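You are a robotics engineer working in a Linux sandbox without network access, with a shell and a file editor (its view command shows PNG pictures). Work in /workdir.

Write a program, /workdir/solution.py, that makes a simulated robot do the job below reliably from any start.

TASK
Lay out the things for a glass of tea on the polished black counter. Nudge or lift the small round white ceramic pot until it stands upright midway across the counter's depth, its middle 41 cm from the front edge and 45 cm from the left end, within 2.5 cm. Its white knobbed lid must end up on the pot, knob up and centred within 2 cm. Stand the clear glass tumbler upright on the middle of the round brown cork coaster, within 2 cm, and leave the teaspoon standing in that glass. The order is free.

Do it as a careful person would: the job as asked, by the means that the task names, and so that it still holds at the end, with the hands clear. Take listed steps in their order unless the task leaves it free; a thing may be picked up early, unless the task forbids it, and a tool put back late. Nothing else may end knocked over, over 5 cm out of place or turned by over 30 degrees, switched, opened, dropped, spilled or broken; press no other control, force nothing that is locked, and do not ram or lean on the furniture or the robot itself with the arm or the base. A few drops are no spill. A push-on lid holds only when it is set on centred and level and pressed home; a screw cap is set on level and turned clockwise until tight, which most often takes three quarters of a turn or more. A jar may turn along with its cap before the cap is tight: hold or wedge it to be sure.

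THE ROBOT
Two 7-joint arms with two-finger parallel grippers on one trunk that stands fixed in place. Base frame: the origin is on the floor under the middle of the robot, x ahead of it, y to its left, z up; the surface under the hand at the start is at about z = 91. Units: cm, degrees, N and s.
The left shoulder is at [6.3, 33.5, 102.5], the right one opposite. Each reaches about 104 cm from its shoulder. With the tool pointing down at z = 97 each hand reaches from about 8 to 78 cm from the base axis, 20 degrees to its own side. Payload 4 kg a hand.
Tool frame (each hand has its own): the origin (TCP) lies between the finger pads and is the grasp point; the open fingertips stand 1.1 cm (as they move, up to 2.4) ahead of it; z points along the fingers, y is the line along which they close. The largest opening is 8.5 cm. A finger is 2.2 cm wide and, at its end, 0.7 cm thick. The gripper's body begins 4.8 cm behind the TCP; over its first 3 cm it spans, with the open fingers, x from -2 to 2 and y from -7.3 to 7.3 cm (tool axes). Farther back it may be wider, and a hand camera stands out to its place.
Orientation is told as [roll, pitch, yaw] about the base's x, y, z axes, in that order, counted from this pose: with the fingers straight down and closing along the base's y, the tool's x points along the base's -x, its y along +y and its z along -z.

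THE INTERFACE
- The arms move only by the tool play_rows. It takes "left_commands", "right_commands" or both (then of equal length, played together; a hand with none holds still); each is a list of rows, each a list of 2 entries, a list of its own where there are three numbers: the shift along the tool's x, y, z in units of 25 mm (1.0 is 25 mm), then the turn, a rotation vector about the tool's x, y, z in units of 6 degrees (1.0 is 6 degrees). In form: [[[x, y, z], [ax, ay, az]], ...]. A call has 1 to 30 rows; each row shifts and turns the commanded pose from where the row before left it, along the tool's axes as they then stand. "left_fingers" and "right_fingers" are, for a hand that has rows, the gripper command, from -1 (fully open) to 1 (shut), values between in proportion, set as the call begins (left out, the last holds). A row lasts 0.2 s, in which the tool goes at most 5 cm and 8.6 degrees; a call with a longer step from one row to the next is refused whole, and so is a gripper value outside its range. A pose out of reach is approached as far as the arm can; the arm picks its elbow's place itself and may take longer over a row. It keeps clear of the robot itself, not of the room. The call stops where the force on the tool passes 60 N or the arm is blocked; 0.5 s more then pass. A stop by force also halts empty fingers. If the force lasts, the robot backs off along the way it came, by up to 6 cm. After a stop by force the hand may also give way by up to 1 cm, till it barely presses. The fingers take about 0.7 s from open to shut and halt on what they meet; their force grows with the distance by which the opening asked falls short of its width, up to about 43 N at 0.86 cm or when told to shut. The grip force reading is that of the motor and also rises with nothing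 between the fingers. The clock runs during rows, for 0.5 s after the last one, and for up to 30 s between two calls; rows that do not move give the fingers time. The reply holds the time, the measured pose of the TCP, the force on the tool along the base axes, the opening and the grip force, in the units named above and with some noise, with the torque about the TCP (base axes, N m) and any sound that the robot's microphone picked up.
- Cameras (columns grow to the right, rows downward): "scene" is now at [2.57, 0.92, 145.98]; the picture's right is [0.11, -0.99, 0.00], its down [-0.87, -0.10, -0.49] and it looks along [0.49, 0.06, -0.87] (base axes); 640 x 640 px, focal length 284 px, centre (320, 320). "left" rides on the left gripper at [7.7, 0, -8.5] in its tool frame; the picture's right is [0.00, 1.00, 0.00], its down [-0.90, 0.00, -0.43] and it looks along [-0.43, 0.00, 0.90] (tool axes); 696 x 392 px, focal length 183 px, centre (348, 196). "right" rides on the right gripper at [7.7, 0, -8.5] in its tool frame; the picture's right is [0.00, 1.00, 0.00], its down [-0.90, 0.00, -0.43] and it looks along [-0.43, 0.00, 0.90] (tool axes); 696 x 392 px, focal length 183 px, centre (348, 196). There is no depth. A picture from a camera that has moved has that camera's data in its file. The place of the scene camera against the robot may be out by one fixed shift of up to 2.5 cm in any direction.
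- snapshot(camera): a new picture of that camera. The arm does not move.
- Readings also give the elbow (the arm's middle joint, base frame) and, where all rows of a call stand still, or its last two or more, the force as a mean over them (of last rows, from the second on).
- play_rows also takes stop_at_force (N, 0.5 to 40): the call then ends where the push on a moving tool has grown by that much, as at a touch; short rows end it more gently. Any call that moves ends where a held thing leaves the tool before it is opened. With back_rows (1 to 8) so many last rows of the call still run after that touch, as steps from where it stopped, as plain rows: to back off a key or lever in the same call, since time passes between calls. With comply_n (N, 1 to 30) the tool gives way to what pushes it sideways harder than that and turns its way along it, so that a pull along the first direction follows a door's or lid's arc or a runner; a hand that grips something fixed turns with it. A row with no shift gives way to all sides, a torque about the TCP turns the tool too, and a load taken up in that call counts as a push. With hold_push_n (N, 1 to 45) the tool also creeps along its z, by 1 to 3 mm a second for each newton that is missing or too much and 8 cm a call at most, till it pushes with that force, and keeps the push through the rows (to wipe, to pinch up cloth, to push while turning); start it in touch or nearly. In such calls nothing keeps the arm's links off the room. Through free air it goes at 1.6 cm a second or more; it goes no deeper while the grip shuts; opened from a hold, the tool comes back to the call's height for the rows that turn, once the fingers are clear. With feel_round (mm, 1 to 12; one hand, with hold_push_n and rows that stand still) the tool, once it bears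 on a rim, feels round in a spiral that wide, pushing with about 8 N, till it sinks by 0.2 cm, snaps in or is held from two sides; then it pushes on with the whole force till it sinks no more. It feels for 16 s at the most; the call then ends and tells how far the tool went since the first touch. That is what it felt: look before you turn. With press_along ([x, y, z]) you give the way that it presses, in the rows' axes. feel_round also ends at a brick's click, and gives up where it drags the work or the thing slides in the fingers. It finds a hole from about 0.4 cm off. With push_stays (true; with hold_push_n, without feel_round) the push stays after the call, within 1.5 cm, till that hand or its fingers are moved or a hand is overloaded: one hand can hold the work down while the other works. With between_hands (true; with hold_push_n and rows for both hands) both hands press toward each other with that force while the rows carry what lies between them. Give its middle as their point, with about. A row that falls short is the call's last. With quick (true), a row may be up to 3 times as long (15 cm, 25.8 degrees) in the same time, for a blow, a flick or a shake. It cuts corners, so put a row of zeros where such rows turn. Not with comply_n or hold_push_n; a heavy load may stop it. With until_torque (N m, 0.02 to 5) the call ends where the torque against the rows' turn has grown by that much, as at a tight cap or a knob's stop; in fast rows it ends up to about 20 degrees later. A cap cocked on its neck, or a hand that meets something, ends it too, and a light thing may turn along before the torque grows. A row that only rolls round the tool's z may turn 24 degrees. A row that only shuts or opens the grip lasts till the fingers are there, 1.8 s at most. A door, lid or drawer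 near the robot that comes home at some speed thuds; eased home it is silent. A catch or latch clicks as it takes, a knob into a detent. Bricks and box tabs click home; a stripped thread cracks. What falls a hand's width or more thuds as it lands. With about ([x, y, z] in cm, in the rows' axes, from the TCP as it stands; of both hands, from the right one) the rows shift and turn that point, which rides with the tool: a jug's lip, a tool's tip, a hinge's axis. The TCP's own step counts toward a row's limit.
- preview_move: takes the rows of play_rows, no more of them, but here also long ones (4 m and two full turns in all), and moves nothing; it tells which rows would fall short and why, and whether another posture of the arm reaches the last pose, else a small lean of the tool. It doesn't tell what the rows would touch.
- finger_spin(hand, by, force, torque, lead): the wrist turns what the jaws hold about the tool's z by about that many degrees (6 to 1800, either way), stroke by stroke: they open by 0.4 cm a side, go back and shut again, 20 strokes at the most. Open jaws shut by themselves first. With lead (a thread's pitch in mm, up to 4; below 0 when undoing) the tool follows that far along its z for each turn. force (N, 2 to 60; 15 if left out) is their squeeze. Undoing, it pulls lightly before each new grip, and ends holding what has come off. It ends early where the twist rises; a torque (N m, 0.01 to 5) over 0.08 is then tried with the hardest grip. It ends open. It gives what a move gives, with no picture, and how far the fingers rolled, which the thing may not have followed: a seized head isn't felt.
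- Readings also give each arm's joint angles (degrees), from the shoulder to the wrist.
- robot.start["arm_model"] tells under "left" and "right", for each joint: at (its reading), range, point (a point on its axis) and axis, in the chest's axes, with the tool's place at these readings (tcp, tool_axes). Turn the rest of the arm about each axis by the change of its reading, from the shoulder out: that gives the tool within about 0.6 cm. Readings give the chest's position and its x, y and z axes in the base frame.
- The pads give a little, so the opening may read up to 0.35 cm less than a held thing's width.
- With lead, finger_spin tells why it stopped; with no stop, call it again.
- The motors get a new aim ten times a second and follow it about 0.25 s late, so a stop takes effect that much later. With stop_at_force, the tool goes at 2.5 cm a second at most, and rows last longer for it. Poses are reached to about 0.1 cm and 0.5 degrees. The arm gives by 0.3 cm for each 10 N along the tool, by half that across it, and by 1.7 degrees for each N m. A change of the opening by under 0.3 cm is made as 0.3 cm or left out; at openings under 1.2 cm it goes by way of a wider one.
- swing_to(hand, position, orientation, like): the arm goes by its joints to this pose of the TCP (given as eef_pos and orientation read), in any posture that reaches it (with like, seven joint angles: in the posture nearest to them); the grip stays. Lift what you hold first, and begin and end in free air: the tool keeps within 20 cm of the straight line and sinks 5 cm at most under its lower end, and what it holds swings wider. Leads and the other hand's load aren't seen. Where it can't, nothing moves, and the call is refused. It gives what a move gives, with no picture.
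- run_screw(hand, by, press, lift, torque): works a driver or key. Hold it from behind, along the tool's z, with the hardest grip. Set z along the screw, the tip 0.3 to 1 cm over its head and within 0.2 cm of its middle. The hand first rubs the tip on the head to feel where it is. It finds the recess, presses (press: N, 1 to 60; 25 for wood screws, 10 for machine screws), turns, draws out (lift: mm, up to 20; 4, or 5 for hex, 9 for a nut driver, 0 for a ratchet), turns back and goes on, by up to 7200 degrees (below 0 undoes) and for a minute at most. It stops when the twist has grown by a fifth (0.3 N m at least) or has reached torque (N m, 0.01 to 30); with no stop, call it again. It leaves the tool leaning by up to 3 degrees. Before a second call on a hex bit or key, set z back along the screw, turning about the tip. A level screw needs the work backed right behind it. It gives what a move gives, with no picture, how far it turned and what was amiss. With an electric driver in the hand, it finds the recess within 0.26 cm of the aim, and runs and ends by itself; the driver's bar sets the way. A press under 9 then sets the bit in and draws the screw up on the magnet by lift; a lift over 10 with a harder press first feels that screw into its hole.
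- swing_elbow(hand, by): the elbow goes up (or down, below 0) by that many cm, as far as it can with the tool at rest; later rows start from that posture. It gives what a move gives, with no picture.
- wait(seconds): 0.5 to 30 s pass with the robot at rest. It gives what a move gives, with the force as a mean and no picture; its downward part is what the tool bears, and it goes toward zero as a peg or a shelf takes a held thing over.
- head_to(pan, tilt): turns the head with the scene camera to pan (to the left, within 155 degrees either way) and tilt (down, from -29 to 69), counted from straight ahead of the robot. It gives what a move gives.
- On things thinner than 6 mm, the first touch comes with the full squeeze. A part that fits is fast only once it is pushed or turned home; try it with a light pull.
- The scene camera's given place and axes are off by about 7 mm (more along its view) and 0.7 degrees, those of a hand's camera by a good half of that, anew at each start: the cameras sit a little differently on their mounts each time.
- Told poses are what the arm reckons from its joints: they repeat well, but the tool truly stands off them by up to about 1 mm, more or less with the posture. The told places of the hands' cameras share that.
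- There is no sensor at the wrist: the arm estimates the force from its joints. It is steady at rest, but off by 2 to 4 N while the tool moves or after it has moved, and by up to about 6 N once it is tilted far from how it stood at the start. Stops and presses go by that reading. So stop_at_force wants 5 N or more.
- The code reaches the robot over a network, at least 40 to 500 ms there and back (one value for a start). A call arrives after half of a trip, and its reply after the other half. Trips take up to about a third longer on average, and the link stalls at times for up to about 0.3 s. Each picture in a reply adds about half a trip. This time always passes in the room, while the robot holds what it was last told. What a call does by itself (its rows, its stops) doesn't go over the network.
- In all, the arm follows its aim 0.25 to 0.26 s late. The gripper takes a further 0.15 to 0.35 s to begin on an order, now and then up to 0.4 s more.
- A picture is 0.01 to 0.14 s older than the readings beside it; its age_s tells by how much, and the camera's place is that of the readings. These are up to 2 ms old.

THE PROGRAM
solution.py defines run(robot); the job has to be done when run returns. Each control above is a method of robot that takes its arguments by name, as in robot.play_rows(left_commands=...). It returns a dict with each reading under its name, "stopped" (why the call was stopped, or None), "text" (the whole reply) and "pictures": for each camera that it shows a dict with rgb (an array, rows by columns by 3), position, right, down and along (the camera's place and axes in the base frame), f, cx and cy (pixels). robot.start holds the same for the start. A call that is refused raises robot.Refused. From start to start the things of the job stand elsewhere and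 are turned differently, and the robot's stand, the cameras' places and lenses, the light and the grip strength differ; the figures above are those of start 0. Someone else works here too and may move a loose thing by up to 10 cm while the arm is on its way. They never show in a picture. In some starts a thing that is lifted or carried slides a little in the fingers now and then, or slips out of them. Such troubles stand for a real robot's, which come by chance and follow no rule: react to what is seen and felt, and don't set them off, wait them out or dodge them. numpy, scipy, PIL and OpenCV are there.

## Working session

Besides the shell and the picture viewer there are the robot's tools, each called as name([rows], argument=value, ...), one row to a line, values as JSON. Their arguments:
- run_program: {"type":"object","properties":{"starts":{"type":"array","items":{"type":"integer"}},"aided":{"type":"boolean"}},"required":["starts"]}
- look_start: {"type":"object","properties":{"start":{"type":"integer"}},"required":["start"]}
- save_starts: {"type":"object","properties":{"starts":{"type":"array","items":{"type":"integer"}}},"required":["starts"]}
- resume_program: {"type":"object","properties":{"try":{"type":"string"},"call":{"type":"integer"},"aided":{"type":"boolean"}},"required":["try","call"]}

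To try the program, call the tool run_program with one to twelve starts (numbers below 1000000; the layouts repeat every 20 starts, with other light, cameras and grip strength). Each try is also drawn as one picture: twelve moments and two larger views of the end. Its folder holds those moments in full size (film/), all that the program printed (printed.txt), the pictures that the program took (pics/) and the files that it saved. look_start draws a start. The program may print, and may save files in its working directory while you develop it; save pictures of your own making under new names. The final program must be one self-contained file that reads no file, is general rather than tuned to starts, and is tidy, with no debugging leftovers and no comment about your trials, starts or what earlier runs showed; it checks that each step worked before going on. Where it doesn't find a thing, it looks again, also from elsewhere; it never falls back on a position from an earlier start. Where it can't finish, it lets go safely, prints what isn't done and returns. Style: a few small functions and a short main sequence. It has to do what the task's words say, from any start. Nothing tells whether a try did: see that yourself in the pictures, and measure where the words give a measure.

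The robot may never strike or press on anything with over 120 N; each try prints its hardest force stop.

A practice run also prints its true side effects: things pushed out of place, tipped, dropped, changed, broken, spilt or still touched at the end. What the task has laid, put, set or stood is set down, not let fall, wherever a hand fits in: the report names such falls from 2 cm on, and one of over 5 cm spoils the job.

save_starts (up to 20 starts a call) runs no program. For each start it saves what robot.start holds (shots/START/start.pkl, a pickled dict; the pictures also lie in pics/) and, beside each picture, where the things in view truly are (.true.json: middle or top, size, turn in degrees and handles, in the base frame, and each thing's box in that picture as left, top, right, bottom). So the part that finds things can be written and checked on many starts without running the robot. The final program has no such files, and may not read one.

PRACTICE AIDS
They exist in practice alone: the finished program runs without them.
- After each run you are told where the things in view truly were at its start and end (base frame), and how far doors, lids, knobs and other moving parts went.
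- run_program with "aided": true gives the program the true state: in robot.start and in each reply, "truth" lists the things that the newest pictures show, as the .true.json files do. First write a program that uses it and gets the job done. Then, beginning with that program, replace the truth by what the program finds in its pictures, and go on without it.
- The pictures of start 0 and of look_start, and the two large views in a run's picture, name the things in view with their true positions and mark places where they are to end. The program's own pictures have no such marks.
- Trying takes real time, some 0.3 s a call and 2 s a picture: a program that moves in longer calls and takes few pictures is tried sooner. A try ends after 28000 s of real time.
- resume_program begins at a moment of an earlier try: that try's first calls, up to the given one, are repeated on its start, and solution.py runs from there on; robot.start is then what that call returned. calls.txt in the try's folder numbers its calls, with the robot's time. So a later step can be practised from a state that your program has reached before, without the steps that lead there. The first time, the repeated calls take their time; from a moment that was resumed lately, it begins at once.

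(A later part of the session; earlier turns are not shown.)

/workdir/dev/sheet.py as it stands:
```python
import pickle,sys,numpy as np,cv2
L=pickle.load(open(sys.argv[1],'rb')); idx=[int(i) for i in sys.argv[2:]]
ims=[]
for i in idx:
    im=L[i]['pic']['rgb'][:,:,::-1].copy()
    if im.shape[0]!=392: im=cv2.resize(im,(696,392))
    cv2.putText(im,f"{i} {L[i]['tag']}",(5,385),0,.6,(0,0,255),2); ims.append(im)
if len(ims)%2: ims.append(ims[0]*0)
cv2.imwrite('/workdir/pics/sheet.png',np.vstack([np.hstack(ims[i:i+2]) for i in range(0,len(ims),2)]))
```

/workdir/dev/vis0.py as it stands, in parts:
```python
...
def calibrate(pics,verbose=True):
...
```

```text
truly, at the start (base frame, cm): sugar bowl middle [40.4, -5.4, 94.2], turned -57.0 degrees; granite counter top [67.0, -40.0, 91.0], turned -90.0 degrees; sugar bowl lid middle [47.3, 22.7, 92.8], turned 37.0 degrees; tumbler middle [55.9, -11.0, 95.6], turned -127.0 degrees; coaster middle [56.7, -26.6, 91.3], turned -144.0 degrees; teaspoon middle [39.9, 7.9, 91.8], turned 24.0 degrees; glass top [55.9, -11.0, 92.2], turned -127.0 degrees; mortar middle [64.0, 24.6, 95.5], turned -90.0 degrees
truly, at the end (base frame, cm): sugar bowl middle [40.4, -5.4, 94.2], turned -57.0 degrees; granite counter top [67.0, -40.0, 91.0], turned -90.0 degrees; sugar bowl lid middle [47.3, 22.7, 92.8], turned 37.0 degrees; tumbler middle [63.1, -15.9, 95.6], turned -126.0 degrees; coaster middle [56.7, -26.6, 91.3], turned -144.0 degrees; teaspoon middle [39.9, 7.9, 91.8], turned 24.0 degrees; glass top [63.1, -15.9, 92.2], turned -126.0 degrees; grinder dial middle [75.2, -16.9, 98.2], turned to 0.0 degrees (shut 0.0, open 144.0); grinder jar middle [81.9, -11.1, 110.9], turned 115.0 degrees; grinder jar lid middle [82.9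, -13.3, 117.2], turned 115.0 degrees; kettle switch middle [79.3, -34.8, 94.8], turned to 0.0 degrees (shut 0.0, open 14.0); kettle lid middle [88.5, -31.5, 110.5], turned to -0.0 degrees (shut 0.0, open 82.0); mixer grinder middle [82.9, -13.3, 98.8], turned -65.0 degrees; kettle middle [88.1, -34.3, 101.4], turned -98.0 degrees; kettle base middle [88.5, -31.1, 92.1], turned -98.0 degrees; mortar middle [64.0, 24.6, 95.5], turned -90.0 degrees
truly, parts that move: top drawer slides from 0 (shut) to 475 (open) mm: 0 at the start, 0 to 0 on the way, 0 at the end; grinder dial turns from 0 (shut) to 144 (open) degrees: 0 at the start, 0 to 0 on the way, 0 at the end; kettle switch turns from 0 (shut) to 14 (open) degrees: 0 at the start, 0 to 0 on the way, 0 at the end; kettle lid turns from 0 (shut) to 82 (open) degrees: -0 at the start, -0 to -0 on the way, -0 at the end; second drawer slides from 0 (shut) to 475 (open) mm: 0 at the start, 0 to 0 on the way, 0 at the end
 ] [-37.30394828   0.        ] got [39.86, 7.91, 113.06] q [55.0, 14.9, 26.0, 74.6, -6.5, 91.6, 7.1] el [12.9, 24.21, 143.09] F [-0.9, 0.7, -0.6] o 8.53 t 38.4
left -> [ 40.4  -5.4 113. ] [-48.7619783    4.71118336] got [40.45, -5.49, 112.96] q [58.9, 25.7, 19.9, 58.9, -8.9, 92.4, 7.1] el [16.0, 17.51, 140.29] F [-3.2, 1.8, -1.0] o 8.53 t 39.7
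left -> [ 40.4  -5.4 108. ] [-48.7619783    4.71118336] got [40.37, -5.4, 107.98] q [60.6, 25.0, 21.4, 69.6, -9.9, 82.2, 8.4] el [15.29, 17.6, 140.49] F [-1.3, 1.5, -1.3] o 8.53 t 40.9
left -> [ 40.4  -5.4 101. ] [-48.7619783    4.71118336] got [40.46, -5.35, 101.06] q [60.7, 26.6, 20.2, 79.8, -9.8, 70.2, 8.6] el [15.79, 16.7, 139.99] F [-2.3, 0.8, -0.1] o 8.53 t 42.4
left -> [ 40.4  -5.4 113. ] [-48.7619783    4.71118336] got [40.37, -5.52, 112.95] q [60.1, 25.5, 22.0, 59.6, -9.9, 91.9, 7.4] el [15.59, 17.4, 140.38] F [-2.3, 1.8, -0.6] o 8.53 t 44.0
STOP stopped in row 9 (left hand): the arm was blocked (upper arm on something outside); the commanded pose is now the measured one
left -> [ 25.  40. 122.] [ 0 30] got [30.66, 23.94, 118.58] q [58.5, -24.6, 17.1, 101.5, 15.7, 82.8, -23.8] el [-2.6, 48.11, 140.8] F [-1.6, 0.7, 1.9] o 8.53 t 46.4
right -> [ 55.9 -11.  113. ] [24.40042358  6.62533147] got [55.86, -10.98, 112.92] q [40.6, 29.6, 34.6, 55.6, -18.1, 92.6, 11.9] el [22.4, -19.8, 138.91] F [0.7, 2.0, 0.6] o 8.53 t 49.3
right -> [ 55.9 -11.  110. ] [24.40042358  6.62533147] got [55.95, -11.07, 110.15] q [42.9, 29.8, 37.0, 61.0, -18.6, 87.8, 13.3] el [21.99, -19.0, 138.78] F [-0.7, 2.4, 1.6] o 8.53 t 51.2
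right -> [ 55.9 -11.  103.5] [24.40042358  6.62533147] got [55.92, -10.96, 103.48] q [43.6, 30.5, 35.3, 72.2, -19.2, 76.1, 14.9] el [22.19, -18.5, 138.49] F [-1.3, 1.3, 1.4] o 8.53 t 52.6
right -> [ 55.9 -11.  113. ] [24.40042358  6.62533147] got [55.8, -11.03, 113.05] q [41.1, 29.3, 34.9, 55.8, -17.6, 92.3, 11.8] el [22.19, -19.71, 139.0] F [0.7, 1.6, -0.9] o 8.53 t 54.2
right -> [ 56.7 -26.6 113. ] [7.79560202 4.10909013] got [56.73, -26.6, 112.92] q [28.5, 27.3, 40.7, 60.4, -18.8, 94.1, 14.1] el [23.6, -24.21, 139.71] F [1.2, 0.2, 1.9] o 8.53 t 55.8
right -> [ 56.7 -26.6 106. ] [7.79560202 4.10909013] got [56.71, -26.61, 105.97] q [31.5, 27.8, 41.4, 73.1, -18.9, 81.6, 15.8] el [23.4, -23.08, 139.51] F [0.3, 1.9, 2.5] o 8.53 t 56.9
right -> [ 56.7 -26.6 113. ] [7.79560202 4.10909013] got [56.69, -26.6, 113.0] q [29.1, 26.7, 41.0, 61.3, -18.6, 93.2, 13.6] el [23.2, -24.2, 139.92] F [0.0, 1.3, 0.5] o 8.53 t 58.3

start 7: the program ran to its end; ended at 55 s after 44 calls; force stops 0; side effects: none; picture: runs/006_start7/film.png
truly, at the start (base frame, cm): sugar bowl middle [51.5, 14.2, 94.2], turned -17.0 degrees; granite counter top [62.0, -40.0, 91.0], turned -90.0 degrees; sugar bowl lid middle [28.1, 15.6, 92.8], turned -179.0 degrees; tumbler middle [35.5, -12.9, 95.6], turned -120.0 degrees; coaster middle [33.2, -28.5, 91.3], turned -35.0 degrees; teaspoon middle [29.7, 35.1, 91.8], turned -149.0 degrees; glass top [35.5, -12.9, 92.2], turned -120.0 degrees; mortar middle [49.2, 36.0, 95.5], turned -90.0 degrees; grinder dial middle [70.2, -16.9, 98.2], turned to 0.0 degrees (shut 0.0, open 144.0); grinder jar lid middle [77.9, -13.3, 117.2], turned 115.0 degrees; grinder jar middle [76.9, -11.1, 110.9], turned 115.0 degrees; top drawer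 middle [47.2, 24.0, 77.9], slid to 0.0 (shut 0.0, open 47.5)
truly, at the end (base frame, cm): sugar bowl middle [51.5, 14.2, 94.2], turned -17.0 degrees; granite counter top [62.0, -40.0, 91.0], turned -90.0 degrees; sugar bowl lid middle [28.1, 15.6, 92.8], turned -179.0 degrees; tumbler middle [35.5, -12.9, 95.6], turned -120.0 degrees; coaster middle [33.2, -28.5, 91.3], turned -35.0 degrees; teaspoon middle [29.7, 35.1, 91.8], turned -149.0 degrees; glass top [35.5, -12.9, 92.2], turned -120.0 degrees; mortar middle [49.2, 36.0, 95.5], turned -90.0 degrees; pestle middle [51.2, 47.5, 92.9], turned -2.0 degrees; grinder dial middle [70.2, -16.9, 98.2], turned to 0.0 degrees (shut 0.0, open 144.0)
truly, parts that move: grinder dial turns from 0 (shut) to 144 (open) degrees: 0 at the start, 0 to 0 on the way, 0 at the end; top drawer slides from 0 (shut) to 475 (open) mm: 0 at the start, 0 to 0 on the way, 0 at the end; kettle switch turns from 0 (shut) to 14 (open) degrees: 0 at the start, 0 to 0 on the way, 0 at the end; kettle lid turns from 0 (shut) to 82 (open) degrees: -0 at the start, -0 to -0 on the way, -0 at the end; second drawer slides from 0 (shut) to 475 (open) mm: 0 at the start, 0 to 0 on the way, 0 at the end
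  ] got [29.68, 35.15, 97.94] q [30.6, -6.9, 32.5, 125.3, 4.4, 60.6, -4.3] el [2.3, 35.9, 144.31] F [0.6, -0.1, 0.4] o 8.53 t 33.5
left -> [ 29.7  35.1 113. ] [3.91157181 0.        ] got [29.65, 35.07, 113.1] q [32.5, -13.5, 27.7, 101.1, 6.3, 90.7, -9.1] el [-1.71, 38.6, 143.51] F [2.5, -0.6, -1.0] o 8.53 t 35.4
left -> [ 51.5  14.2 113. ] [-23.12205332   2.90362917] got [51.62, 14.22, 112.88] q [34.2, 23.4, 21.4, 62.6, -9.2, 92.7, 7.7] el [20.3, 23.9, 140.99] F [0.5, -0.1, -0.9] o 8.53 t 37.5
left -> [ 51.5  14.2 108. ] [-23.12205332   2.90362917] got [51.44, 14.24, 108.11] q [36.7, 23.1, 22.9, 72.2, -9.1, 83.4, 8.2] el [19.8, 23.51, 141.1] F [0.4, -0.8, 0.9] o 8.53 t 38.6
left -> [ 51.5  14.2 101. ] [-23.12205332   2.90362917] got [51.59, 14.25, 101.09] q [36.4, 25.1, 21.7, 82.2, -9.7, 71.5, 9.0] el [20.91, 22.8, 140.5] F [1.5, -0.5, 0.2] o 8.53 t 39.8
left -> [ 51.5  14.2 113. ] [-23.12205332   2.90362917] got [51.47, 14.2, 112.94] q [34.7, 23.1, 21.3, 63.1, -8.7, 92.3, 7.6] el [20.1, 24.0, 141.08] F [0.3, -0.1, -0.8] o 8.53 t 41.3
left -> [ 25.  40. 122.] [ 0 30] got [24.97, 40.01, 122.06] q [30.1, -40.9, 15.0, 102.2, 17.6, 88.0, -11.7] el [-17.4, 47.2, 134.4] F [1.6, -1.7, -1.6] o 8.53 t 43.7
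right -> [ 35.5 -12.9 113. ] [35.20218259  0.        ] got [35.59, -12.99, 113.16] q [58.0, 5.6, 27.5, 85.3, -2.7, 89.6, 4.6] el [8.89, -29.62, 144.31] F [1.7, 0.4, -0.9] o 8.53 t 46.5
right -> [ 35.5 -12.9 110. ] [35.20218259  0.        ] got [35.45, -12.83, 109.99] q [57.8, 5.8, 26.8, 90.9, -2.7, 83.8, 4.4] el [8.89, -29.5, 144.29] F [0.8, 0.2, -0.4] o 8.53 t 48.2
right -> [ 35.5 -12.9 103.5] [35.20218259  0.        ] got [35.6, -12.9, 103.45] q [56.5, 7.9, 25.9, 100.8, -3.5, 72.0, 5.4] el [9.89, -28.31, 144.1] F [1.4, 1.0, -0.3] o 8.53 t 49.4
right -> [ 35.5 -12.9 113. ] [35.20218259  0.        ] got [35.42, -12.93, 113.01] q [56.2, 5.3, 24.9, 85.9, -2.1, 89.1, 3.7] el [8.8, -29.9, 144.4] F [1.4, -0.2, -0.9] o 8.53 t 51.0
right -> [ 33.2 -28.5 113. ] [10.5296081  0.       ] got [33.18, -28.54, 112.98] q [52.4, -8.2, 37.0, 97.1, 4.7, 89.3, -5.4] el [3.12, -37.89, 144.2] F [2.1, 1.1, 0.6] o 8.53 t 52.5
right -> [ 33.2 -28.5 106. ] [10.5296081  0.       ] got [33.21, -28.5, 106.02] q [50.7, -5.8, 37.3, 108.4, 4.1, 76.9, -4.1] el [4.11, -36.39, 144.4] F [1.1, -0.3, 0.4] o 8.53 t 53.5
right -> [ 33.2 -28.5 113. ] [10.5296081  0.       ] got [33.16, -28.52, 113.03] q [50.3, -8.4, 35.0, 97.3, 4.5, 89.1, -4.7] el [2.79, -37.8, 144.22] F [1.6, 0.7, -1.5] o 8.53 t 54.9

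start 8: the program ran to its end; ended at 61 s after 44 calls; force stops 0; side effects: none; picture: runs/006_start8/film.png
truly, at the start (base frame, cm): sugar bowl middle [33.1, 5.5, 94.2], turned -74.0 degrees; granite counter top [62.0, -35.0, 91.0], turned -90.0 degrees; sugar bowl lid middle [47.7, 19.4, 92.8], turned 169.0 degrees; tumbler middle [27.1, -28.7, 95.6], turned 125.0 degrees; coaster middle [47.2, -18.0, 91.3], turned 147.0 degrees; teaspoon middle [31.6, 33.3, 91.8], turned -70.0 degrees; glass top [27.1, -28.7, 92.2], turned 125.0 degrees; mortar middle [50.6, 41.0, 95.5], turned -90.0 degrees; grinder dial middle [70.2, -11.9, 98.2], turned to 0.0 degrees (shut 0.0, open 144.0); grinder jar lid middle [77.9, -8.2, 117.2], turned 115.0 degrees; grinder jar middle [76.9, -6.1, 110.9], turned 115.0 degrees
truly, at the end (base frame, cm): sugar bowl middle [33.1, 5.5, 94.2], turned -74.0 degrees; granite counter top [62.0, -35.0, 91.0], turned -90.0 degrees; sugar bowl lid middle [55.4, 17.2, 92.8], turned 172.0 degrees; tumbler middle [27.1, -28.7, 95.6], turned 125.0 degrees; coaster middle [47.2, -18.0, 91.3], turned 147.0 degrees; teaspoon middle [31.6, 33.3, 91.8], turned -70.0 degrees; glass top [27.1, -28.7, 92.2], turned 125.0 degrees; grinder dial middle [70.2, -11.9, 98.2], turned to 0.0 degrees (shut 0.0, open 144.0); grinder jar middle [76.9, -6.1, 110.9], turned 115.0 degrees; grinder jar lid middle [77.9, -8.2, 117.2], turned 115.0 degrees; kettle switch middle [74.3, -29.8, 94.8], turned to 0.0 degrees (shut 0.0, open 14.0); mortar middle [50.6, 41.0, 95.5], turned -90.0 degrees; mixer grinder middle [77.9, -8.2, 98.8], turned -65.0 degrees; kettle lid middle [83.5, -26.5, 110.5], turned to -0.0 degrees (shut 0.0,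 open 82.0); kettle middle [83.1, -29.2, 101.4], turned -98.0 degrees; kettle base middle [83.6, -26.1, 92.1], turned -98.0 degrees
truly, parts that move: grinder dial turns from 0 (shut) to 144 (open) degrees: 0 at the start, 0 to 0 on the way, 0 at the end; top drawer slides from 0 (shut) to 475 (open) mm: 0 at the start, 0 to 0 on the way, 0 at the end; kettle switch turns from 0 (shut) to 14 (open) degrees: 0 at the start, 0 to 0 on the way, 0 at the end; kettle lid turns from 0 (shut) to 82 (open) degrees: -0 at the start, -0 to -0 on the way, -0 at the end; second drawer slides from 0 (shut) to 475 (open) mm: 0 at the start, 0 to 0 on the way, 0 at the end
 113. ] [-0.45292163  0.        ] got [31.64, 33.21, 113.05] q [54.5, -13.6, 41.8, 99.4, 9.1, 90.5, -13.1] el [1.11, 41.13, 143.49] F [-1.5, 0.2, -0.9] o 8.52 t 39.0
left -> [ 33.1   5.5 113. ] [-46.25445162   0.        ] got [32.93, 5.38, 113.02] q [69.8, 10.2, 30.6, 80.8, -5.2, 90.6, 6.8] el [9.3, 25.91, 143.79] F [-2.1, 0.8, 0.1] o 8.52 t 41.2
left -> [ 33.1   5.5 108. ] [-46.25445162   0.        ] got [33.15, 5.56, 107.97] q [68.9, 10.7, 29.6, 89.4, -5.5, 81.4, 7.5] el [9.5, 25.6, 143.78] F [-2.3, 1.0, 0.0] o 8.52 t 42.4
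left -> [ 33.1   5.5 101. ] [-46.25445162   0.        ] got [33.15, 5.54, 100.96] q [67.9, 13.2, 28.2, 99.7, -6.5, 68.5, 7.9] el [10.31, 24.11, 143.4] F [-1.6, 1.0, -1.7] o 8.52 t 44.1
left -> [ 33.1   5.5 113. ] [-46.25445162   0.        ] got [33.09, 5.5, 113.1] q [69.4, 10.0, 30.5, 80.9, -5.3, 90.4, 7.0] el [9.27, 26.1, 143.89] F [-1.6, 0.3, 1.0] o 8.52 t 46.1
STOP stopped in row 9 (left hand): the arm was blocked (upper arm on something outside); the commanded pose is now the measured one
left -> [ 25.  40. 122.] [ 0 30] got [27.3, 31.0, 119.44] q [54.3, -33.0, 15.3, 102.8, 19.2, 89.9, -24.7] el [-6.82, 51.8, 137.91] F [-0.3, 0.0, -1.0] o 8.52 t 49.4
right -> [ 27.1 -28.7 113. ] [12.99461679  0.        ] got [27.1, -28.66, 113.0] q [28.9, -14.4, 12.1, 102.9, 3.1, 91.1, -3.9] el [-2.8, -38.51, 143.3] F [-0.4, 0.8, -0.5] o 8.52 t 51.4
right -> [ 27.1 -28.7 110. ] [12.99461679  0.        ] got [27.12, -28.7, 110.0] q [28.3, -13.9, 12.4, 108.1, 2.9, 85.9, -4.0] el [-2.5, -38.2, 143.39] F [0.8, 1.1, -0.1] o 8.52 t 52.3
right -> [ 27.1 -28.7 103.5] [12.99461679  0.        ] got [27.11, -28.75, 103.54] q [27.7, -12.5, 12.9, 119.1, 2.9, 73.0, -2.8] el [-1.7, -37.6, 143.61] F [-0.1, -0.2, -1.4] o 8.52 t 54.0
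right -> [ 27.1 -28.7 113. ] [12.99461679  0.        ] got [27.05, -28.63, 112.97] q [29.7, -14.8, 12.6, 103.2, 3.2, 90.9, -4.3] el [-2.9, -38.7, 143.2] F [-1.7, 0.7, -3.2] o 8.52 t 55.9
right -> [ 47.2 -18.  113. ] [20.75536075  0.        ] got [47.23, -18.01, 112.93] q [28.7, 17.4, 13.2, 70.6, -3.9, 92.7, 4.2] el [17.4, -27.41, 142.6] F [-0.9, -0.8, -1.6] o 8.52 t 57.9
right -> [ 47.2 -18.  106. ] [20.75536075  0.        ] got [47.16, -18.05, 105.96] q [28.5, 17.9, 12.3, 82.6, -3.8, 80.1, 4.8] el [17.71, -27.3, 142.5] F [-0.5, 0.4, -0.7] o 8.52 t 59.1
right -> [ 47.2 -18.  113. ] [20.75536075  0.        ] got [47.18, -18.03, 113.08] q [28.2, 16.7, 12.2, 71.3, -3.4, 91.9, 4.3] el [17.01, -27.7, 142.71] F [0.0, 0.4, -0.2] o 8.52 t 61.0

start 9: the program ran to its end; ended at 74 s after 44 calls; force stops 0; side effects: none; picture: runs/006_start9/film.png
truly, at the start (base frame, cm): sugar bowl middle [53.3, 9.3, 94.2], turned -140.0 degrees; granite counter top [67.0, -40.0, 91.0], turned -90.0 degrees; sugar bowl lid middle [33.0, -4.5, 92.8], turned 94.0 degrees; tumbler middle [45.2, -5.8, 95.6], turned 167.0 degrees; coaster middle [46.7, -42.0, 91.3], turned 78.0 degrees; teaspoon middle [36.6, 22.8, 91.8], turned -99.0 degrees; mortar middle [64.0, 27.2, 95.5], turned -90.0 degrees; top drawer middle [52.2, 24.0, 77.9], slid to 0.0 (shut 0.0, open 47.5); pestle middle [66.0, 38.7, 92.9], turned -2.0 degrees
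truly, at the end (base frame, cm): sugar bowl middle [53.3, 9.3, 94.2], turned -140.0 degrees; granite counter top [67.0, -40.0, 91.0], turned -90.0 degrees; sugar bowl lid middle [33.0, -4.5, 92.8], turned 94.0 degrees; tumbler middle [45.2, -5.8, 95.6], turned 167.0 degrees; coaster middle [46.7, -42.0, 91.3], turned 78.0 degrees; teaspoon middle [36.6, 22.8, 91.8], turned -99.0 degrees; glass top [45.2, -5.8, 92.2], turned 167.0 degrees; kettle switch middle [79.3, -34.8, 94.8], turned to 0.0 degrees (shut 0.0, open 14.0); grinder dial middle [75.2, -16.9, 98.2], turned to 0.0 degrees (shut 0.0, open 144.0); steel tumbler middle [62.5, -78.0, 95.7], turned -90.0 degrees; kettle lid middle [88.5, -31.5, 110.5], turned to -0.0 degrees (shut 0.0, open 82.0); kettle middle [88.1, -34.3, 101.4], turned -98.0 degrees
truly, parts that move: top drawer slides from 0 (shut) to 475 (open) mm: 0 at the start, 0 to 0 on the way, 0 at the end; grinder dial turns from 0 (shut) to 144 (open) degrees: 0 at the start, 0 to 0 on the way, 0 at the end; kettle switch turns from 0 (shut) to 14 (open) degrees: 0 at the start, 0 to 0 on the way, 0 at the end; kettle lid turns from 0 (shut) to 82 (open) degrees: -0 at the start, -0 to -0 on the way, -0 at the end; second drawer slides from 0 (shut) to 475 (open) mm: 0 at the start, 0 to 0 on the way, 0 at the end
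8.02] q [18.0, 6.7, -0.1, 112.4, -0.1, 61.1, 1.2] el [10.81, 32.01, 144.31] F [-0.7, 0.5, -0.4] o 8.51 t 44.2
left -> [ 36.6  22.8 113. ] [-19.44992535   0.        ] got [36.55, 22.84, 112.95] q [17.9, 0.7, -0.3, 90.5, 0.1, 88.4, 1.5] el [6.7, 33.3, 144.61] F [-0.2, 0.2, -2.1] o 8.51 t 46.6
left -> [ 53.3   9.3 113. ] [-27.24364966   5.5050483 ] got [53.32, 9.33, 112.96] q [26.7, 26.6, 0.7, 56.7, -0.5, 91.4, 0.9] el [23.07, 25.0, 140.09] F [0.7, 0.5, -1.5] o 8.51 t 49.2
left -> [ 53.3   9.3 108. ] [-27.24364966   5.5050483 ] got [53.27, 9.21, 108.0] q [26.6, 26.3, 0.3, 66.2, -0.4, 82.2, 1.2] el [22.9, 25.1, 140.21] F [0.9, 0.8, -1.7] o 8.51 t 51.3
left -> [ 53.3   9.3 101. ] [-27.24364966   5.5050483 ] got [53.35, 9.31, 101.03] q [26.6, 27.5, 0.1, 77.1, 0.0, 69.6, 0.6] el [23.6, 24.79, 139.82] F [0.9, 0.4, -0.7] o 8.51 t 53.1
left -> [ 53.3   9.3 113. ] [-27.24364966   5.5050483 ] got [53.35, 9.36, 112.98] q [26.2, 26.5, 0.0, 56.8, -0.2, 91.2, 1.2] el [23.11, 25.19, 140.08] F [0.5, 1.0, -2.0] o 8.51 t 55.2
left -> [ 25.  40. 122.] [ 0 30] got [24.88, 39.91, 122.16] q [13.2, -38.2, 14.3, 102.2, 8.6, 84.8, 1.8] el [-19.11, 39.49, 135.6] F [0.2, -0.5, -3.2] o 8.51 t 58.2
right -> [ 45.2  -5.8 113. ] [35.45399366  1.92820665] got [45.28, -5.84, 113.1] q [58.8, 23.5, 41.0, 65.5, -15.5, 94.0, 13.2] el [15.5, -18.69, 140.91] F [0.1, 0.5, 1.4] o 8.51 t 61.9
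right -> [ 45.2  -5.8 110. ] [35.45399366  1.92820665] got [45.25, -5.86, 109.95] q [59.0, 23.7, 40.1, 71.1, -15.4, 88.7, 14.1] el [15.49, -18.5, 140.81] F [1.4, 0.5, 1.9] o 8.51 t 63.7
right -> [ 45.2  -5.8 103.5] [35.45399366  1.92820665] got [45.15, -5.72, 103.49] q [60.8, 24.9, 40.3, 81.8, -16.5, 77.1, 15.5] el [15.4, -17.59, 140.51] F [-0.4, -0.3, 1.3] o 8.51 t 65.8
right -> [ 45.2  -5.8 113. ] [35.45399366  1.92820665] got [45.27, -5.87, 113.07] q [57.7, 23.5, 39.6, 65.3, -15.3, 94.2, 13.4] el [15.71, -18.89, 140.91] F [1.1, -0.7, 0.3] o 8.51 t 68.0
right -> [ 46.7 -42.  113. ] [-11.88151036   0.        ] got [46.55, -42.08, 112.87] q [27.5, 18.8, 59.2, 76.6, -16.1, 93.3, 17.2] el [18.9, -27.31, 142.1] F [0.8, 0.4, 1.0] o 8.51 t 70.8
right -> [ 46.7 -42.  106. ] [-11.88151036   0.        ] got [46.71, -41.9, 105.95] q [27.7, 20.1, 57.2, 87.8, -17.1, 81.5, 18.5] el [19.69, -26.79, 141.8] F [0.4, -1.0, 1.7] o 8.51 t 72.2
right -> [ 46.7 -42.  113. ] [-11.88151036   0.        ] got [46.68, -42.01, 113.1] q [27.1, 18.6, 58.7, 76.2, -16.1, 93.6, 17.5] el [18.8, -27.39, 142.19] F [0.9, -0.7, 0.4] o 8.51 t 74.1

start 10: the program ran to its end; ended at 50 s after 44 calls; force stops 0; side effects: none; picture: runs/006_start10/film.png
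truly, at the start (base frame, cm): sugar bowl middle [41.5, 9.5, 94.2], turned -169.0 degrees; granite counter top [72.0, -35.0, 91.0], turned -90.0 degrees; sugar bowl lid middle [48.8, 34.5, 92.8], turned 119.0 degrees; tumbler middle [44.7, -33.8, 95.6], turned 94.0 degrees; coaster middle [51.2, -3.3, 91.3], turned 74.0 degrees; teaspoon middle [55.8, 20.1, 91.8], turned 162.0 degrees; glass top [44.7, -33.8, 92.2], turned 94.0 degrees; mortar middle [69.0, 35.9, 95.5], turned -90.0 degrees; top drawer middle [57.2, 29.0, 77.9], slid to 0.0 (shut 0.0, open 47.5)
truly, at the end (base frame, cm): sugar bowl middle [41.5, 9.5, 94.2], turned -169.0 degrees; granite counter top [72.0, -35.0, 91.0], turned -90.0 degrees; sugar bowl lid middle [48.8, 34.5, 92.8], turned 119.0 degrees; tumbler middle [44.7, -33.8, 95.6], turned 94.0 degrees; coaster middle [51.2, -3.3, 91.3], turned 74.0 degrees; teaspoon middle [55.8, 20.1, 91.8], turned 162.0 degrees; glass top [44.7, -33.8, 92.2], turned 94.0 degrees; grinder dial middle [80.2, -11.9, 98.2], turned to 0.0 degrees (shut 0.0, open 144.0); mixer grinder middle [87.9, -8.3, 98.8], turned -65.0 degrees
truly, parts that move: top drawer slides from 0 (shut) to 475 (open) mm: 0 at the start, 0 to 0 on the way, 0 at the end; grinder dial turns from 0 (shut) to 144 (open) degrees: 0 at the start, 0 to 0 on the way, 0 at the end; kettle switch turns from 0 (shut) to 14 (open) degrees: 0 at the start, 0 to 0 on the way, 0 at the end; kettle lid turns from 0 (shut) to 82 (open) degrees: -0 at the start, -0 to -0 on the way, -0 at the end; second drawer slides from 0 (shut) to 475 (open) mm: 0 at the start, 0 to 0 on the way, 0 at the end
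.1, 98.02] q [20.6, 27.7, 10.0, 82.8, -5.5, 65.6, 5.7] el [24.59, 26.61, 139.68] F [-0.4, -0.1, -0.2] o 8.51 t 30.6
left -> [ 55.8  20.1 113. ] [-15.1473279   4.3971712] got [55.76, 20.02, 112.99] q [20.4, 25.0, 10.4, 59.3, -4.3, 91.7, 3.5] el [23.0, 27.29, 140.6] F [0.5, 0.5, -0.1] o 8.51 t 32.2
left -> [ 41.5   9.5 113. ] [-34.28687698   0.        ] got [41.47, 9.52, 113.0] q [34.4, 15.1, 1.7, 73.3, -0.6, 91.4, 1.6] el [15.4, 27.2, 143.11] F [0.5, -0.1, -0.1] o 8.51 t 33.7
left -> [ 41.5   9.5 108. ] [-34.28687698   0.        ] got [41.54, 9.48, 108.0] q [34.4, 15.9, 1.3, 81.4, -0.2, 82.9, 1.2] el [15.81, 26.9, 142.9] F [-1.2, -0.1, 1.2] o 8.51 t 34.6
left -> [ 41.5   9.5 101. ] [-34.28687698   0.        ] got [41.54, 9.56, 100.92] q [35.8, 17.8, 3.7, 92.0, -1.5, 70.1, 2.5] el [16.79, 25.9, 142.51] F [-1.0, 0.2, 1.0] o 8.51 t 35.7
left -> [ 41.5   9.5 113. ] [-34.28687698   0.        ] got [41.41, 9.43, 112.97] q [35.9, 15.1, 3.3, 73.3, -0.7, 91.5, 1.5] el [15.2, 26.99, 143.09] F [0.2, 0.9, 0.7] o 8.51 t 37.7
left -> [ 25.  40. 122.] [ 0 30] got [25.02, 39.96, 122.06] q [20.4, -39.2, 14.8, 102.3, 12.5, 85.7, -3.8] el [-18.61, 42.7, 135.18] F [0.4, -1.2, 0.5] o 8.51 t 40.6
right -> [ 44.7 -33.8 113. ] [-0.44761417  0.        ] got [44.73, -33.93, 112.99] q [43.4, 14.2, 60.0, 81.1, -12.2, 92.0, 14.9] el [14.49, -26.19, 143.12] F [-0.9, 0.7, 0.4] o 8.51 t 42.5
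right -> [ 44.7 -33.8 110. ] [-0.44761417  0.        ] got [44.63, -33.74, 110.04] q [44.2, 13.7, 59.2, 86.8, -12.0, 86.1, 14.5] el [14.1, -26.3, 143.2] F [0.9, 0.6, 0.0] o 8.51 t 43.2
right -> [ 44.7 -33.8 103.5] [-0.44761417  0.        ] got [44.73, -33.87, 103.5] q [43.5, 16.7, 59.0, 96.5, -14.6, 75.3, 17.8] el [15.69, -25.0, 142.6] F [-0.6, 0.2, 1.0] o 8.51 t 44.3
right -> [ 44.7 -33.8 113. ] [-0.44761417  0.        ] got [44.69, -33.73, 113.08] q [43.5, 13.2, 58.6, 81.5, -11.2, 91.3, 13.8] el [13.91, -26.69, 143.3] F [-1.5, 1.8, -1.3] o 8.51 t 45.5
right -> [ 51.2  -3.3 113. ] [33.92500534  6.37802133] got [51.22, -3.26, 112.96] q [54.6, 30.5, 44.0, 56.4, -22.6, 93.8, 14.8] el [19.2, -15.68, 138.5] F [-0.6, 0.2, 0.7] o 8.51 t 47.5
right -> [ 51.2  -3.3 106. ] [33.92500534  6.37802133] got [51.15, -3.35, 105.98] q [57.7, 31.0, 44.9, 69.6, -23.4, 81.5, 18.2] el [18.39, -14.7, 138.3] F [-0.1, 0.7, 1.6] o 8.51 t 48.5
right -> [ 51.2  -3.3 113. ] [33.92500534  6.37802133] got [51.25, -3.32, 113.06] q [54.7, 30.5, 44.2, 56.3, -22.7, 93.9, 15.0] el [19.11, -15.7, 138.5] F [-0.3, 0.1, 0.3] o 8.51 t 49.5

start 12: the program ran to its end; ended at 53 s after 44 calls; force stops 0; side effects: none; picture: runs/006_start12/film.png
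truly, at the start (base frame, cm): sugar bowl middle [56.5, 1.1, 94.2], turned -90.0 degrees; granite counter top [77.0, -40.0, 91.0], turned -90.0 degrees; sugar bowl lid middle [59.2, 17.5, 92.8], turned 152.0 degrees; tumbler middle [53.2, -23.6, 95.6], turned 15.0 degrees; coaster middle [69.1, -13.4, 91.3], turned -44.0 degrees; teaspoon middle [41.6, 43.6, 91.8], turned -90.0 degrees; glass top [53.2, -23.6, 92.2], turned 15.0 degrees; mortar middle [64.0, 36.0, 95.5], turned -90.0 degrees; grinder dial middle [85.2, -16.9, 98.2], turned to 0.0 degrees (shut 0.0, open 144.0)
truly, at the end (base frame, cm): sugar bowl middle [56.5, 1.1, 94.2], turned -90.0 degrees; granite counter top [77.0, -40.0, 91.0], turned -90.0 degrees; sugar bowl lid middle [59.2, 17.5, 92.8], turned 152.0 degrees; tumbler middle [53.2, -23.6, 95.6], turned 15.0 degrees; coaster middle [69.1, -13.4, 91.3], turned -44.0 degrees; teaspoon middle [41.6, 43.6, 91.8], turned -90.0 degrees; glass top [53.2, -23.6, 92.2], turned 15.0 degrees; grinder dial middle [85.2, -16.9, 98.2], turned to 0.0 degrees (shut 0.0, open 144.0); grinder jar middle [91.9, -11.1, 110.9], turned 115.0 degrees; grinder jar lid middle [92.9, -13.3, 117.2], turned 115.0 degrees; mixer grinder middle [92.9, -13.3, 98.8], turned -65.0 degrees; kettle switch middle [89.3, -34.8, 94.8], turned to 0.0 degrees (shut 0.0, open 14.0); kettle lid middle [98.5, -31.5, 110.5], turned to -0.0 degrees (shut 0.0, open 82.0); kettle middle [98.1, -34.3, 101.4], turned -98.0 degrees; kettle base middle [98.5, -31.1, 92.1], turned -98.0 degrees; mortar middle [64.0, 36.0, 95.5], turned -90.0 degrees
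truly, parts that move: grinder dial turns from 0 (shut) to 144 (open) degrees: 0 at the start, 0 to 0 on the way, 0 at the end; top drawer slides from 0 (shut) to 475 (open) mm: 0 at the start, 0 to 0 on the way, 0 at the end; kettle switch turns from 0 (shut) to 14 (open) degrees: 0 at the start, 0 to 0 on the way, 0 at the end; second drawer slides from 0 (shut) to 475 (open) mm: 0 at the start, 0 to 0 on the way, 0 at the end; kettle lid turns from 0 (shut) to 82 (open) degrees: -0 at the start, -0 to -0 on the way, -0 at the end
3. ] [15.96683091  0.        ] got [41.64, 43.49, 113.07] q [18.0, 8.4, 41.7, 83.6, -5.7, 90.0, 7.7] el [12.5, 31.61, 143.98] F [-0.1, 1.5, 1.7] o 8.53 t 32.1
left -> [ 56.5   1.1 113. ] [-32.83893936  10.32346231] got [56.71, 1.18, 112.78] q [40.8, 34.5, 21.9, 45.4, -13.9, 91.9, 7.3] el [24.6, 17.7, 137.0] F [-0.7, 0.8, 2.0] o 8.53 t 35.5
left -> [ 56.5   1.1 108. ] [-32.83893936  10.32346231] got [56.54, 1.06, 108.05] q [42.5, 33.2, 21.4, 56.6, -12.7, 81.7, 8.3] el [23.51, 17.69, 137.52] F [-0.2, 2.4, 0.8] o 8.53 t 37.2
left -> [ 56.5   1.1 101. ] [-32.83893936  10.32346231] got [56.5, 1.13, 100.98] q [43.7, 34.4, 22.4, 68.1, -15.0, 69.8, 10.8] el [23.68, 16.91, 137.1] F [-1.2, 0.7, 2.8] o 8.53 t 38.3
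left -> [ 56.5   1.1 113. ] [-32.83893936  10.32346231] got [56.46, 1.13, 113.03] q [41.5, 33.8, 22.3, 46.3, -13.5, 91.2, 7.6] el [24.08, 17.81, 137.29] F [1.1, 3.6, 1.2] o 8.53 t 39.6
STOP stopped in row 12 (left hand): the arm was blocked (upper arm on something outside); the commanded pose is now the measured one
left -> [ 25.  40. 122.] [ 0 30] got [30.41, 33.18, 119.92] q [38.4, -30.4, 14.4, 103.0, 16.6, 82.4, -18.0] el [-10.21, 46.59, 138.78] F [0.5, 0.5, 0.8] o 8.53 t 43.3
right -> [ 53.2 -23.6 113. ] [11.91943905  2.05344692] got [53.25, -23.57, 112.97] q [20.8, 22.3, 16.1, 63.7, -6.0, 93.1, 5.7] el [21.3, -27.79, 141.29] F [-0.7, -0.1, 1.5] o 8.53 t 45.6
right -> [ 53.2 -23.6 110. ] [11.91943905  2.05344692] got [53.14, -23.58, 110.05] q [20.7, 21.5, 15.6, 70.3, -6.3, 86.6, 6.0] el [20.69, -28.01, 141.61] F [0.3, 1.0, 0.9] o 8.53 t 46.4
right -> [ 53.2 -23.6 103.5] [11.91943905  2.05344692] got [53.24, -23.61, 103.5] q [20.9, 23.1, 14.9, 79.8, -6.0, 75.9, 6.1] el [21.78, -27.61, 141.1] F [-0.2, 0.7, 2.9] o 8.53 t 47.5
right -> [ 53.2 -23.6 113. ] [11.91943905  2.05344692] got [53.12, -23.59, 112.96] q [21.5, 21.7, 17.0, 64.7, -6.3, 92.2, 5.4] el [20.79, -27.81, 141.5] F [0.7, 0.6, 0.3] o 8.53 t 48.8
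right -> [ 69.1 -13.4 113. ] [17.74798199 14.65676007] got [69.11, -13.32, 112.88] q [20.9, 42.5, 13.9, 30.4, -10.7, 93.5, 3.9] el [32.89, -23.29, 133.39] F [0.0, -0.6, 0.7] o 8.53 t 50.5
right -> [ 69.1 -13.4 106. ] [17.74798199 14.65676007] got [69.07, -13.4, 106.14] q [22.5, 39.3, 13.3, 49.3, -9.7, 77.3, 5.8] el [30.9, -23.31, 134.9] F [0.0, -0.1, 0.2] o 8.53 t 51.6
right -> [ 69.1 -13.4 113. ] [17.74798199 14.65676007] got [69.05, -13.44, 112.88] q [20.6, 41.8, 13.1, 31.7, -10.5, 92.5, 3.9] el [32.61, -23.6, 133.71] F [-0.5, 0.5, 0.2] o 8.53 t 52.7

start 14: the program ran to its end; ended at 62 s after 44 calls; force stops 0; side effects: none; picture: runs/006_start14/film.png
truly, at the start (base frame, cm): sugar bowl middle [56.7, -11.6, 94.2], turned 28.0 degrees; granite counter top [72.0, -35.0, 91.0], turned -90.0 degrees; sugar bowl lid middle [37.6, 26.8, 92.8], turned 125.0 degrees; tumbler middle [36.9, -5.4, 95.6], turned -46.0 degrees; coaster middle [77.4, -33.1, 91.3], turned -11.0 degrees; teaspoon middle [51.8, 37.6, 91.8], turned 107.0 degrees; glass top [36.9, -5.4, 92.2], turned -46.0 degrees; mortar middle [69.0, 30.8, 95.5], turned -90.0 degrees; top drawer middle [57.2, 29.0, 77.9], slid to 0.0 (shut 0.0, open 47.5); pestle middle [71.0, 42.3, 92.9], turned -2.0 degrees
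truly, at the end (base frame, cm): sugar bowl middle [56.7, -11.6, 94.2], turned 28.0 degrees; granite counter top [72.0, -35.0, 91.0], turned -90.0 degrees; sugar bowl lid middle [37.6, 26.8, 92.8], turned 125.0 degrees; tumbler middle [36.9, -5.4, 95.6], turned -46.0 degrees; coaster middle [77.4, -33.1, 91.3], turned -11.0 degrees; teaspoon middle [51.8, 37.6, 91.8], turned 107.0 degrees; kettle lid middle [93.5, -26.5, 110.5], turned to -0.0 degrees (shut 0.0, open 82.0); kettle switch middle [84.3, -29.8, 94.8], turned to 0.0 degrees (shut 0.0, open 14.0); kettle middle [93.1, -29.3, 101.4], turned -98.0 degrees; grinder dial middle [80.2, -11.9, 98.2], turned to 0.0 degrees (shut 0.0, open 144.0); grinder jar lid middle [87.9, -8.3, 117.2], turned 115.0 degrees; kettle base middle [93.5, -26.1, 92.1], turned -98.0 degrees; grinder jar middle [86.9, -6.1, 110.9], turned 115.0 degrees; bottle cap middle [107.5, -37.4, 115.3], turned -70.0 degrees; mixer grinder middle [87.9, -8.3, 98.8], turned -65.0 degrees; bottle cap middle [106.5, -44.4, 115.3], turned -90.0 degrees
truly, parts that move: top drawer slides from 0 (shut) to 475 (open) mm: 0 at the start, 0 to 0 on the way, 0 at the end; grinder dial turns from 0 (shut) to 144 (open) degrees: 0 at the start, 0 to 0 on the way, 0 at the end; kettle switch turns from 0 (shut) to 14 (open) degrees: 0 at the start, 0 to 0 on the way, 0 at the end; kettle lid turns from 0 (shut) to 82 (open) degrees: -0 at the start, -0 to -0 on the way, -0 at the end; second drawer slides from 0 (shut) to 475 (open) mm: 0 at the start, 0 to 0 on the way, 0 at the end
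] q [3.2, 23.6, 13.2, 89.5, -5.7, 67.3, 6.0] el [23.0, 32.59, 141.02] F [0.3, 0.1, 1.2] o 8.51 t 34.9
left -> [ 51.8  37.6 113. ] [5.14901015 0.47904626] got [51.75, 37.58, 113.05] q [2.8, 19.8, 13.6, 67.0, -4.5, 93.1, 4.4] el [20.4, 32.88, 142.01] F [-1.1, -0.2, -1.0] o 8.51 t 36.6
left -> [ 56.7 -11.6 113. ] [-41.82349272  15.84282733] got [56.54, -11.56, 112.97] q [40.7, 43.9, -3.2, 27.8, 2.9, 92.5, -0.2] el [28.49, 14.38, 132.8] F [0.8, 0.3, 0.5] o 8.51 t 39.5
left -> [ 56.7 -11.6 108. ] [-41.82349272  15.84282733] got [56.63, -11.6, 108.03] q [39.5, 41.2, -3.9, 42.4, 2.3, 80.3, -0.4] el [27.7, 15.78, 134.2] F [-1.3, 0.2, 0.8] o 8.51 t 40.6
left -> [ 56.7 -11.6 101. ] [-41.82349272  15.84282733] got [56.77, -11.64, 100.98] q [39.3, 41.7, -4.0, 54.2, 2.8, 68.4, -0.7] el [27.98, 15.69, 133.93] F [-0.9, -1.1, 0.5] o 8.51 t 41.9
left -> [ 56.7 -11.6 113. ] [-41.82349272  15.84282733] got [56.64, -11.61, 112.98] q [40.4, 44.4, -3.5, 26.8, 2.7, 93.2, -0.1] el [28.68, 14.39, 132.59] F [-1.6, -0.4, -1.1] o 8.51 t 43.5
left -> [ 25.  40. 122.] [ 0 30] got [25.05, 39.87, 122.15] q [24.5, -39.8, 14.8, 102.2, 14.6, 86.6, -7.4] el [-18.19, 44.62, 134.88] F [-1.1, -0.1, -0.6] o 8.51 t 47.9
right -> [ 36.9  -5.4 113. ] [42.56127875  0.        ] got [36.87, -5.47, 112.88] q [58.1, 13.7, 22.6, 76.2, -5.4, 91.1, 6.6] el [11.9, -24.61, 143.29] F [0.9, 0.3, -0.8] o 8.51 t 51.1
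right -> [ 36.9  -5.4 110. ] [42.56127875  0.        ] got [36.87, -5.4, 110.04] q [58.2, 14.1, 22.1, 80.8, -5.0, 86.2, 6.3] el [12.0, -24.41, 143.2] F [-0.9, -3.1, -0.1] o 8.51 t 52.7
right -> [ 36.9  -5.4 103.5] [42.56127875  0.        ] got [36.87, -5.34, 103.49] q [59.6, 15.8, 24.0, 91.0, -6.8, 74.6, 7.6] el [12.41, -23.18, 142.89] F [-0.4, -1.2, 1.2] o 8.51 t 54.1
right -> [ 36.9  -5.4 113. ] [42.56127875  0.        ] got [36.91, -5.41, 113.08] q [58.9, 13.7, 23.3, 75.9, -5.2, 91.2, 6.3] el [11.8, -24.6, 143.3] F [0.2, -2.2, -1.2] o 8.51 t 55.8
right -> [ 77.4 -33.1 113. ] [ 0.32233572 18.27078762] got [77.33, -33.09, 112.83] q [1.7, 54.4, 33.1, 6.4, -31.8, 102.1, 2.3] el [40.4, -32.61, 126.7] F [-2.0, -1.3, 0.5] o 8.51 t 59.1
right -> [ 77.4 -33.1 106. ] [ 0.32233572 18.27078762] got [77.42, -33.06, 106.01] q [9.8, 47.9, 33.9, 36.9, -28.1, 81.8, 10.3] el [37.1, -28.3, 130.38] F [-0.3, -1.0, 0.4] o 8.51 t 60.6
right -> [ 77.4 -33.1 113. ] [ 0.32233572 18.27078762] got [77.4, -33.11, 112.99] q [2.1, 53.7, 31.9, 8.0, -30.3, 101.0, 3.0] el [40.09, -32.41, 127.12] F [0.1, -1.6, -0.5] o 8.51 t 62.2
```

```bash
cd /workdir; cat > /tmp/c.py <<'E'
import sys; sys.path.insert(0,'dev')
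from vis0 import *
np.set_printoptions(suppress=True,linewidth=150)
A={}
for s in [2,3,4,5,6,7,8,9,10,12,14]:
    L=pickle.load(open(f'runs/006_start{s}/log.pkl','rb')); A[s]={}
    for cam in['left','right']:
        m=calibrate([l['pic'] for l in L if l['cam']==cam and l['tag'] in('start','survey')],False)
        m2=calibrate([l['pic'] for l in L if l['cam']==cam][:8],False)
        print(s,cam,m.round(2),(m2-m).round(2)); A[s][cam]=m2
pickle.dump(A,open('dev/M6.pkl','wb'))
E
time python3 /tmp/c.py; python3 dev/sheet.py runs/006_start5/log.pkl 3 5 6 7 9 13 16 17; python3 -c "
import cv2; im=cv2.imread('/workdir/pics/sheet.png'); cv2.imwrite('/workdir/pics/sheet.png',cv2.resize(im,None,fx=.85,fy=.85,interpolation=cv2.INTER_AREA))"
```

```text
2 left [-0.12 -0.32  0.18 -0.32 -0.23 -0.14 91.39] [-0.03 -0.03  0.18  0.03  0.01 -0.   -0.28]
2 right [ 0.26  0.3   0.39  0.26  0.18 -0.07 91.14] [-0.01  0.    0.05  0.02  0.01  0.01 -0.08]
3 left [-0.08 -0.2  -0.25 -0.08  0.11  0.   90.99] [ 0.01  0.01 -0.03 -0.   -0.   -0.02  0.06]
3 right [ 0.19 -0.19  0.72  0.27 -0.24 -0.04 90.72] [-0.02  0.06 -0.16  0.01  0.   -0.03  0.27]
4 left [-0.03 -0.02  0.13  0.08  0.23  0.07 91.05] [-0.    0.02  0.03  0.02  0.01  0.02  0.06]
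4 right [-0.03 -0.04 -0.31  0.37  0.19  0.15 91.15] [-0.   -0.03  0.04 -0.02  0.01  0.03 -0.13]
5 left [ 0.1   0.29  0.01  0.19 -0.06  0.   91.41] [-0.03 -0.01  0.13  0.04  0.01 -0.02 -0.21]
5 right [ 0.24  0.06  0.21 -0.22 -0.15 -0.17 91.03] [ 0.01 -0.01  0.02 -0.    0.   -0.   -0.02]
6 left [ 0.01  0.1   0.15  0.27 -0.12 -0.25 90.89] [ 0.01 -0.   -0.06 -0.02 -0.   -0.    0.07]
6 right [-0.    0.02 -0.12  0.34  0.03  0.28 91.05] [ 0.01  0.02  0.03  0.03 -0.01  0.   -0.03]
7 left [ 0.37 -0.37  0.44  0.09 -0.32  0.06 91.14] [ 0.   -0.01  0.09  0.03 -0.01 -0.   -0.13]
7 right [ 0.06 -0.43 -0.31  0.3   0.   -0.04 90.85] [-0.01  0.04 -0.1   0.01 -0.01 -0.03  0.24]
8 left [ 0.06 -0.17 -0.01 -0.02 -0.35  0.14 90.83] [ 0.02  0.02 -0.14 -0.03 -0.01  0.03  0.15]
8 right [-0.24 -0.14  0.44  0.59  0.27 -0.12 91.08] [ 0.01 -0.03  0.06 -0.01 -0.    0.01 -0.1 ]
9 left [-0.36  0.19  0.92 -0.44 -0.13 -0.09 90.67] [ 0.04  0.03 -0.17 -0.02 -0.01 -0.01  0.27]
9 right [-0.15  0.22 -0.94 -0.    0.29 -0.02 91.  ] [ 0.01  0.    0.03  0.   -0.   -0.04  0.01]
10 left [-0.24  0.15  0.28 -0.44 -0.12  0.25 90.78] [ 0.03  0.04 -0.12 -0.01 -0.01 -0.04  0.21]
10 right [-0.12 -0.03  0.77 -0.    0.35  0.02 90.75] [-0.02  0.05 -0.03  0.03 -0.02 -0.    0.17]
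12 left [-0.26 -0.39 -0.66  0.09 -0.23  0.26 91.  ] [-0.    0.    0.   -0.    0.01  0.01  0.04]
12 right [ 0.01  0.1  -0.9  -0.33 -0.15  0.04 90.77] [-0.03  0.02 -0.11 -0.02  0.01  0.03  0.19]
14 left [-0.26 -0.05 -0.06 -0.16  0.45 -0.1  90.83] [ 0.02  0.01 -0.11 -0.03  0.   -0.04  0.14]
14 right [-0.12 -0.02  0.02  0.57 -0.58 -0.11 90.93] [-0.02 -0.01 -0.02 -0.02  0.02 -0.01  0.05]
real	0m56.650s
user	1m2.447s
sys	0m1.276s
```

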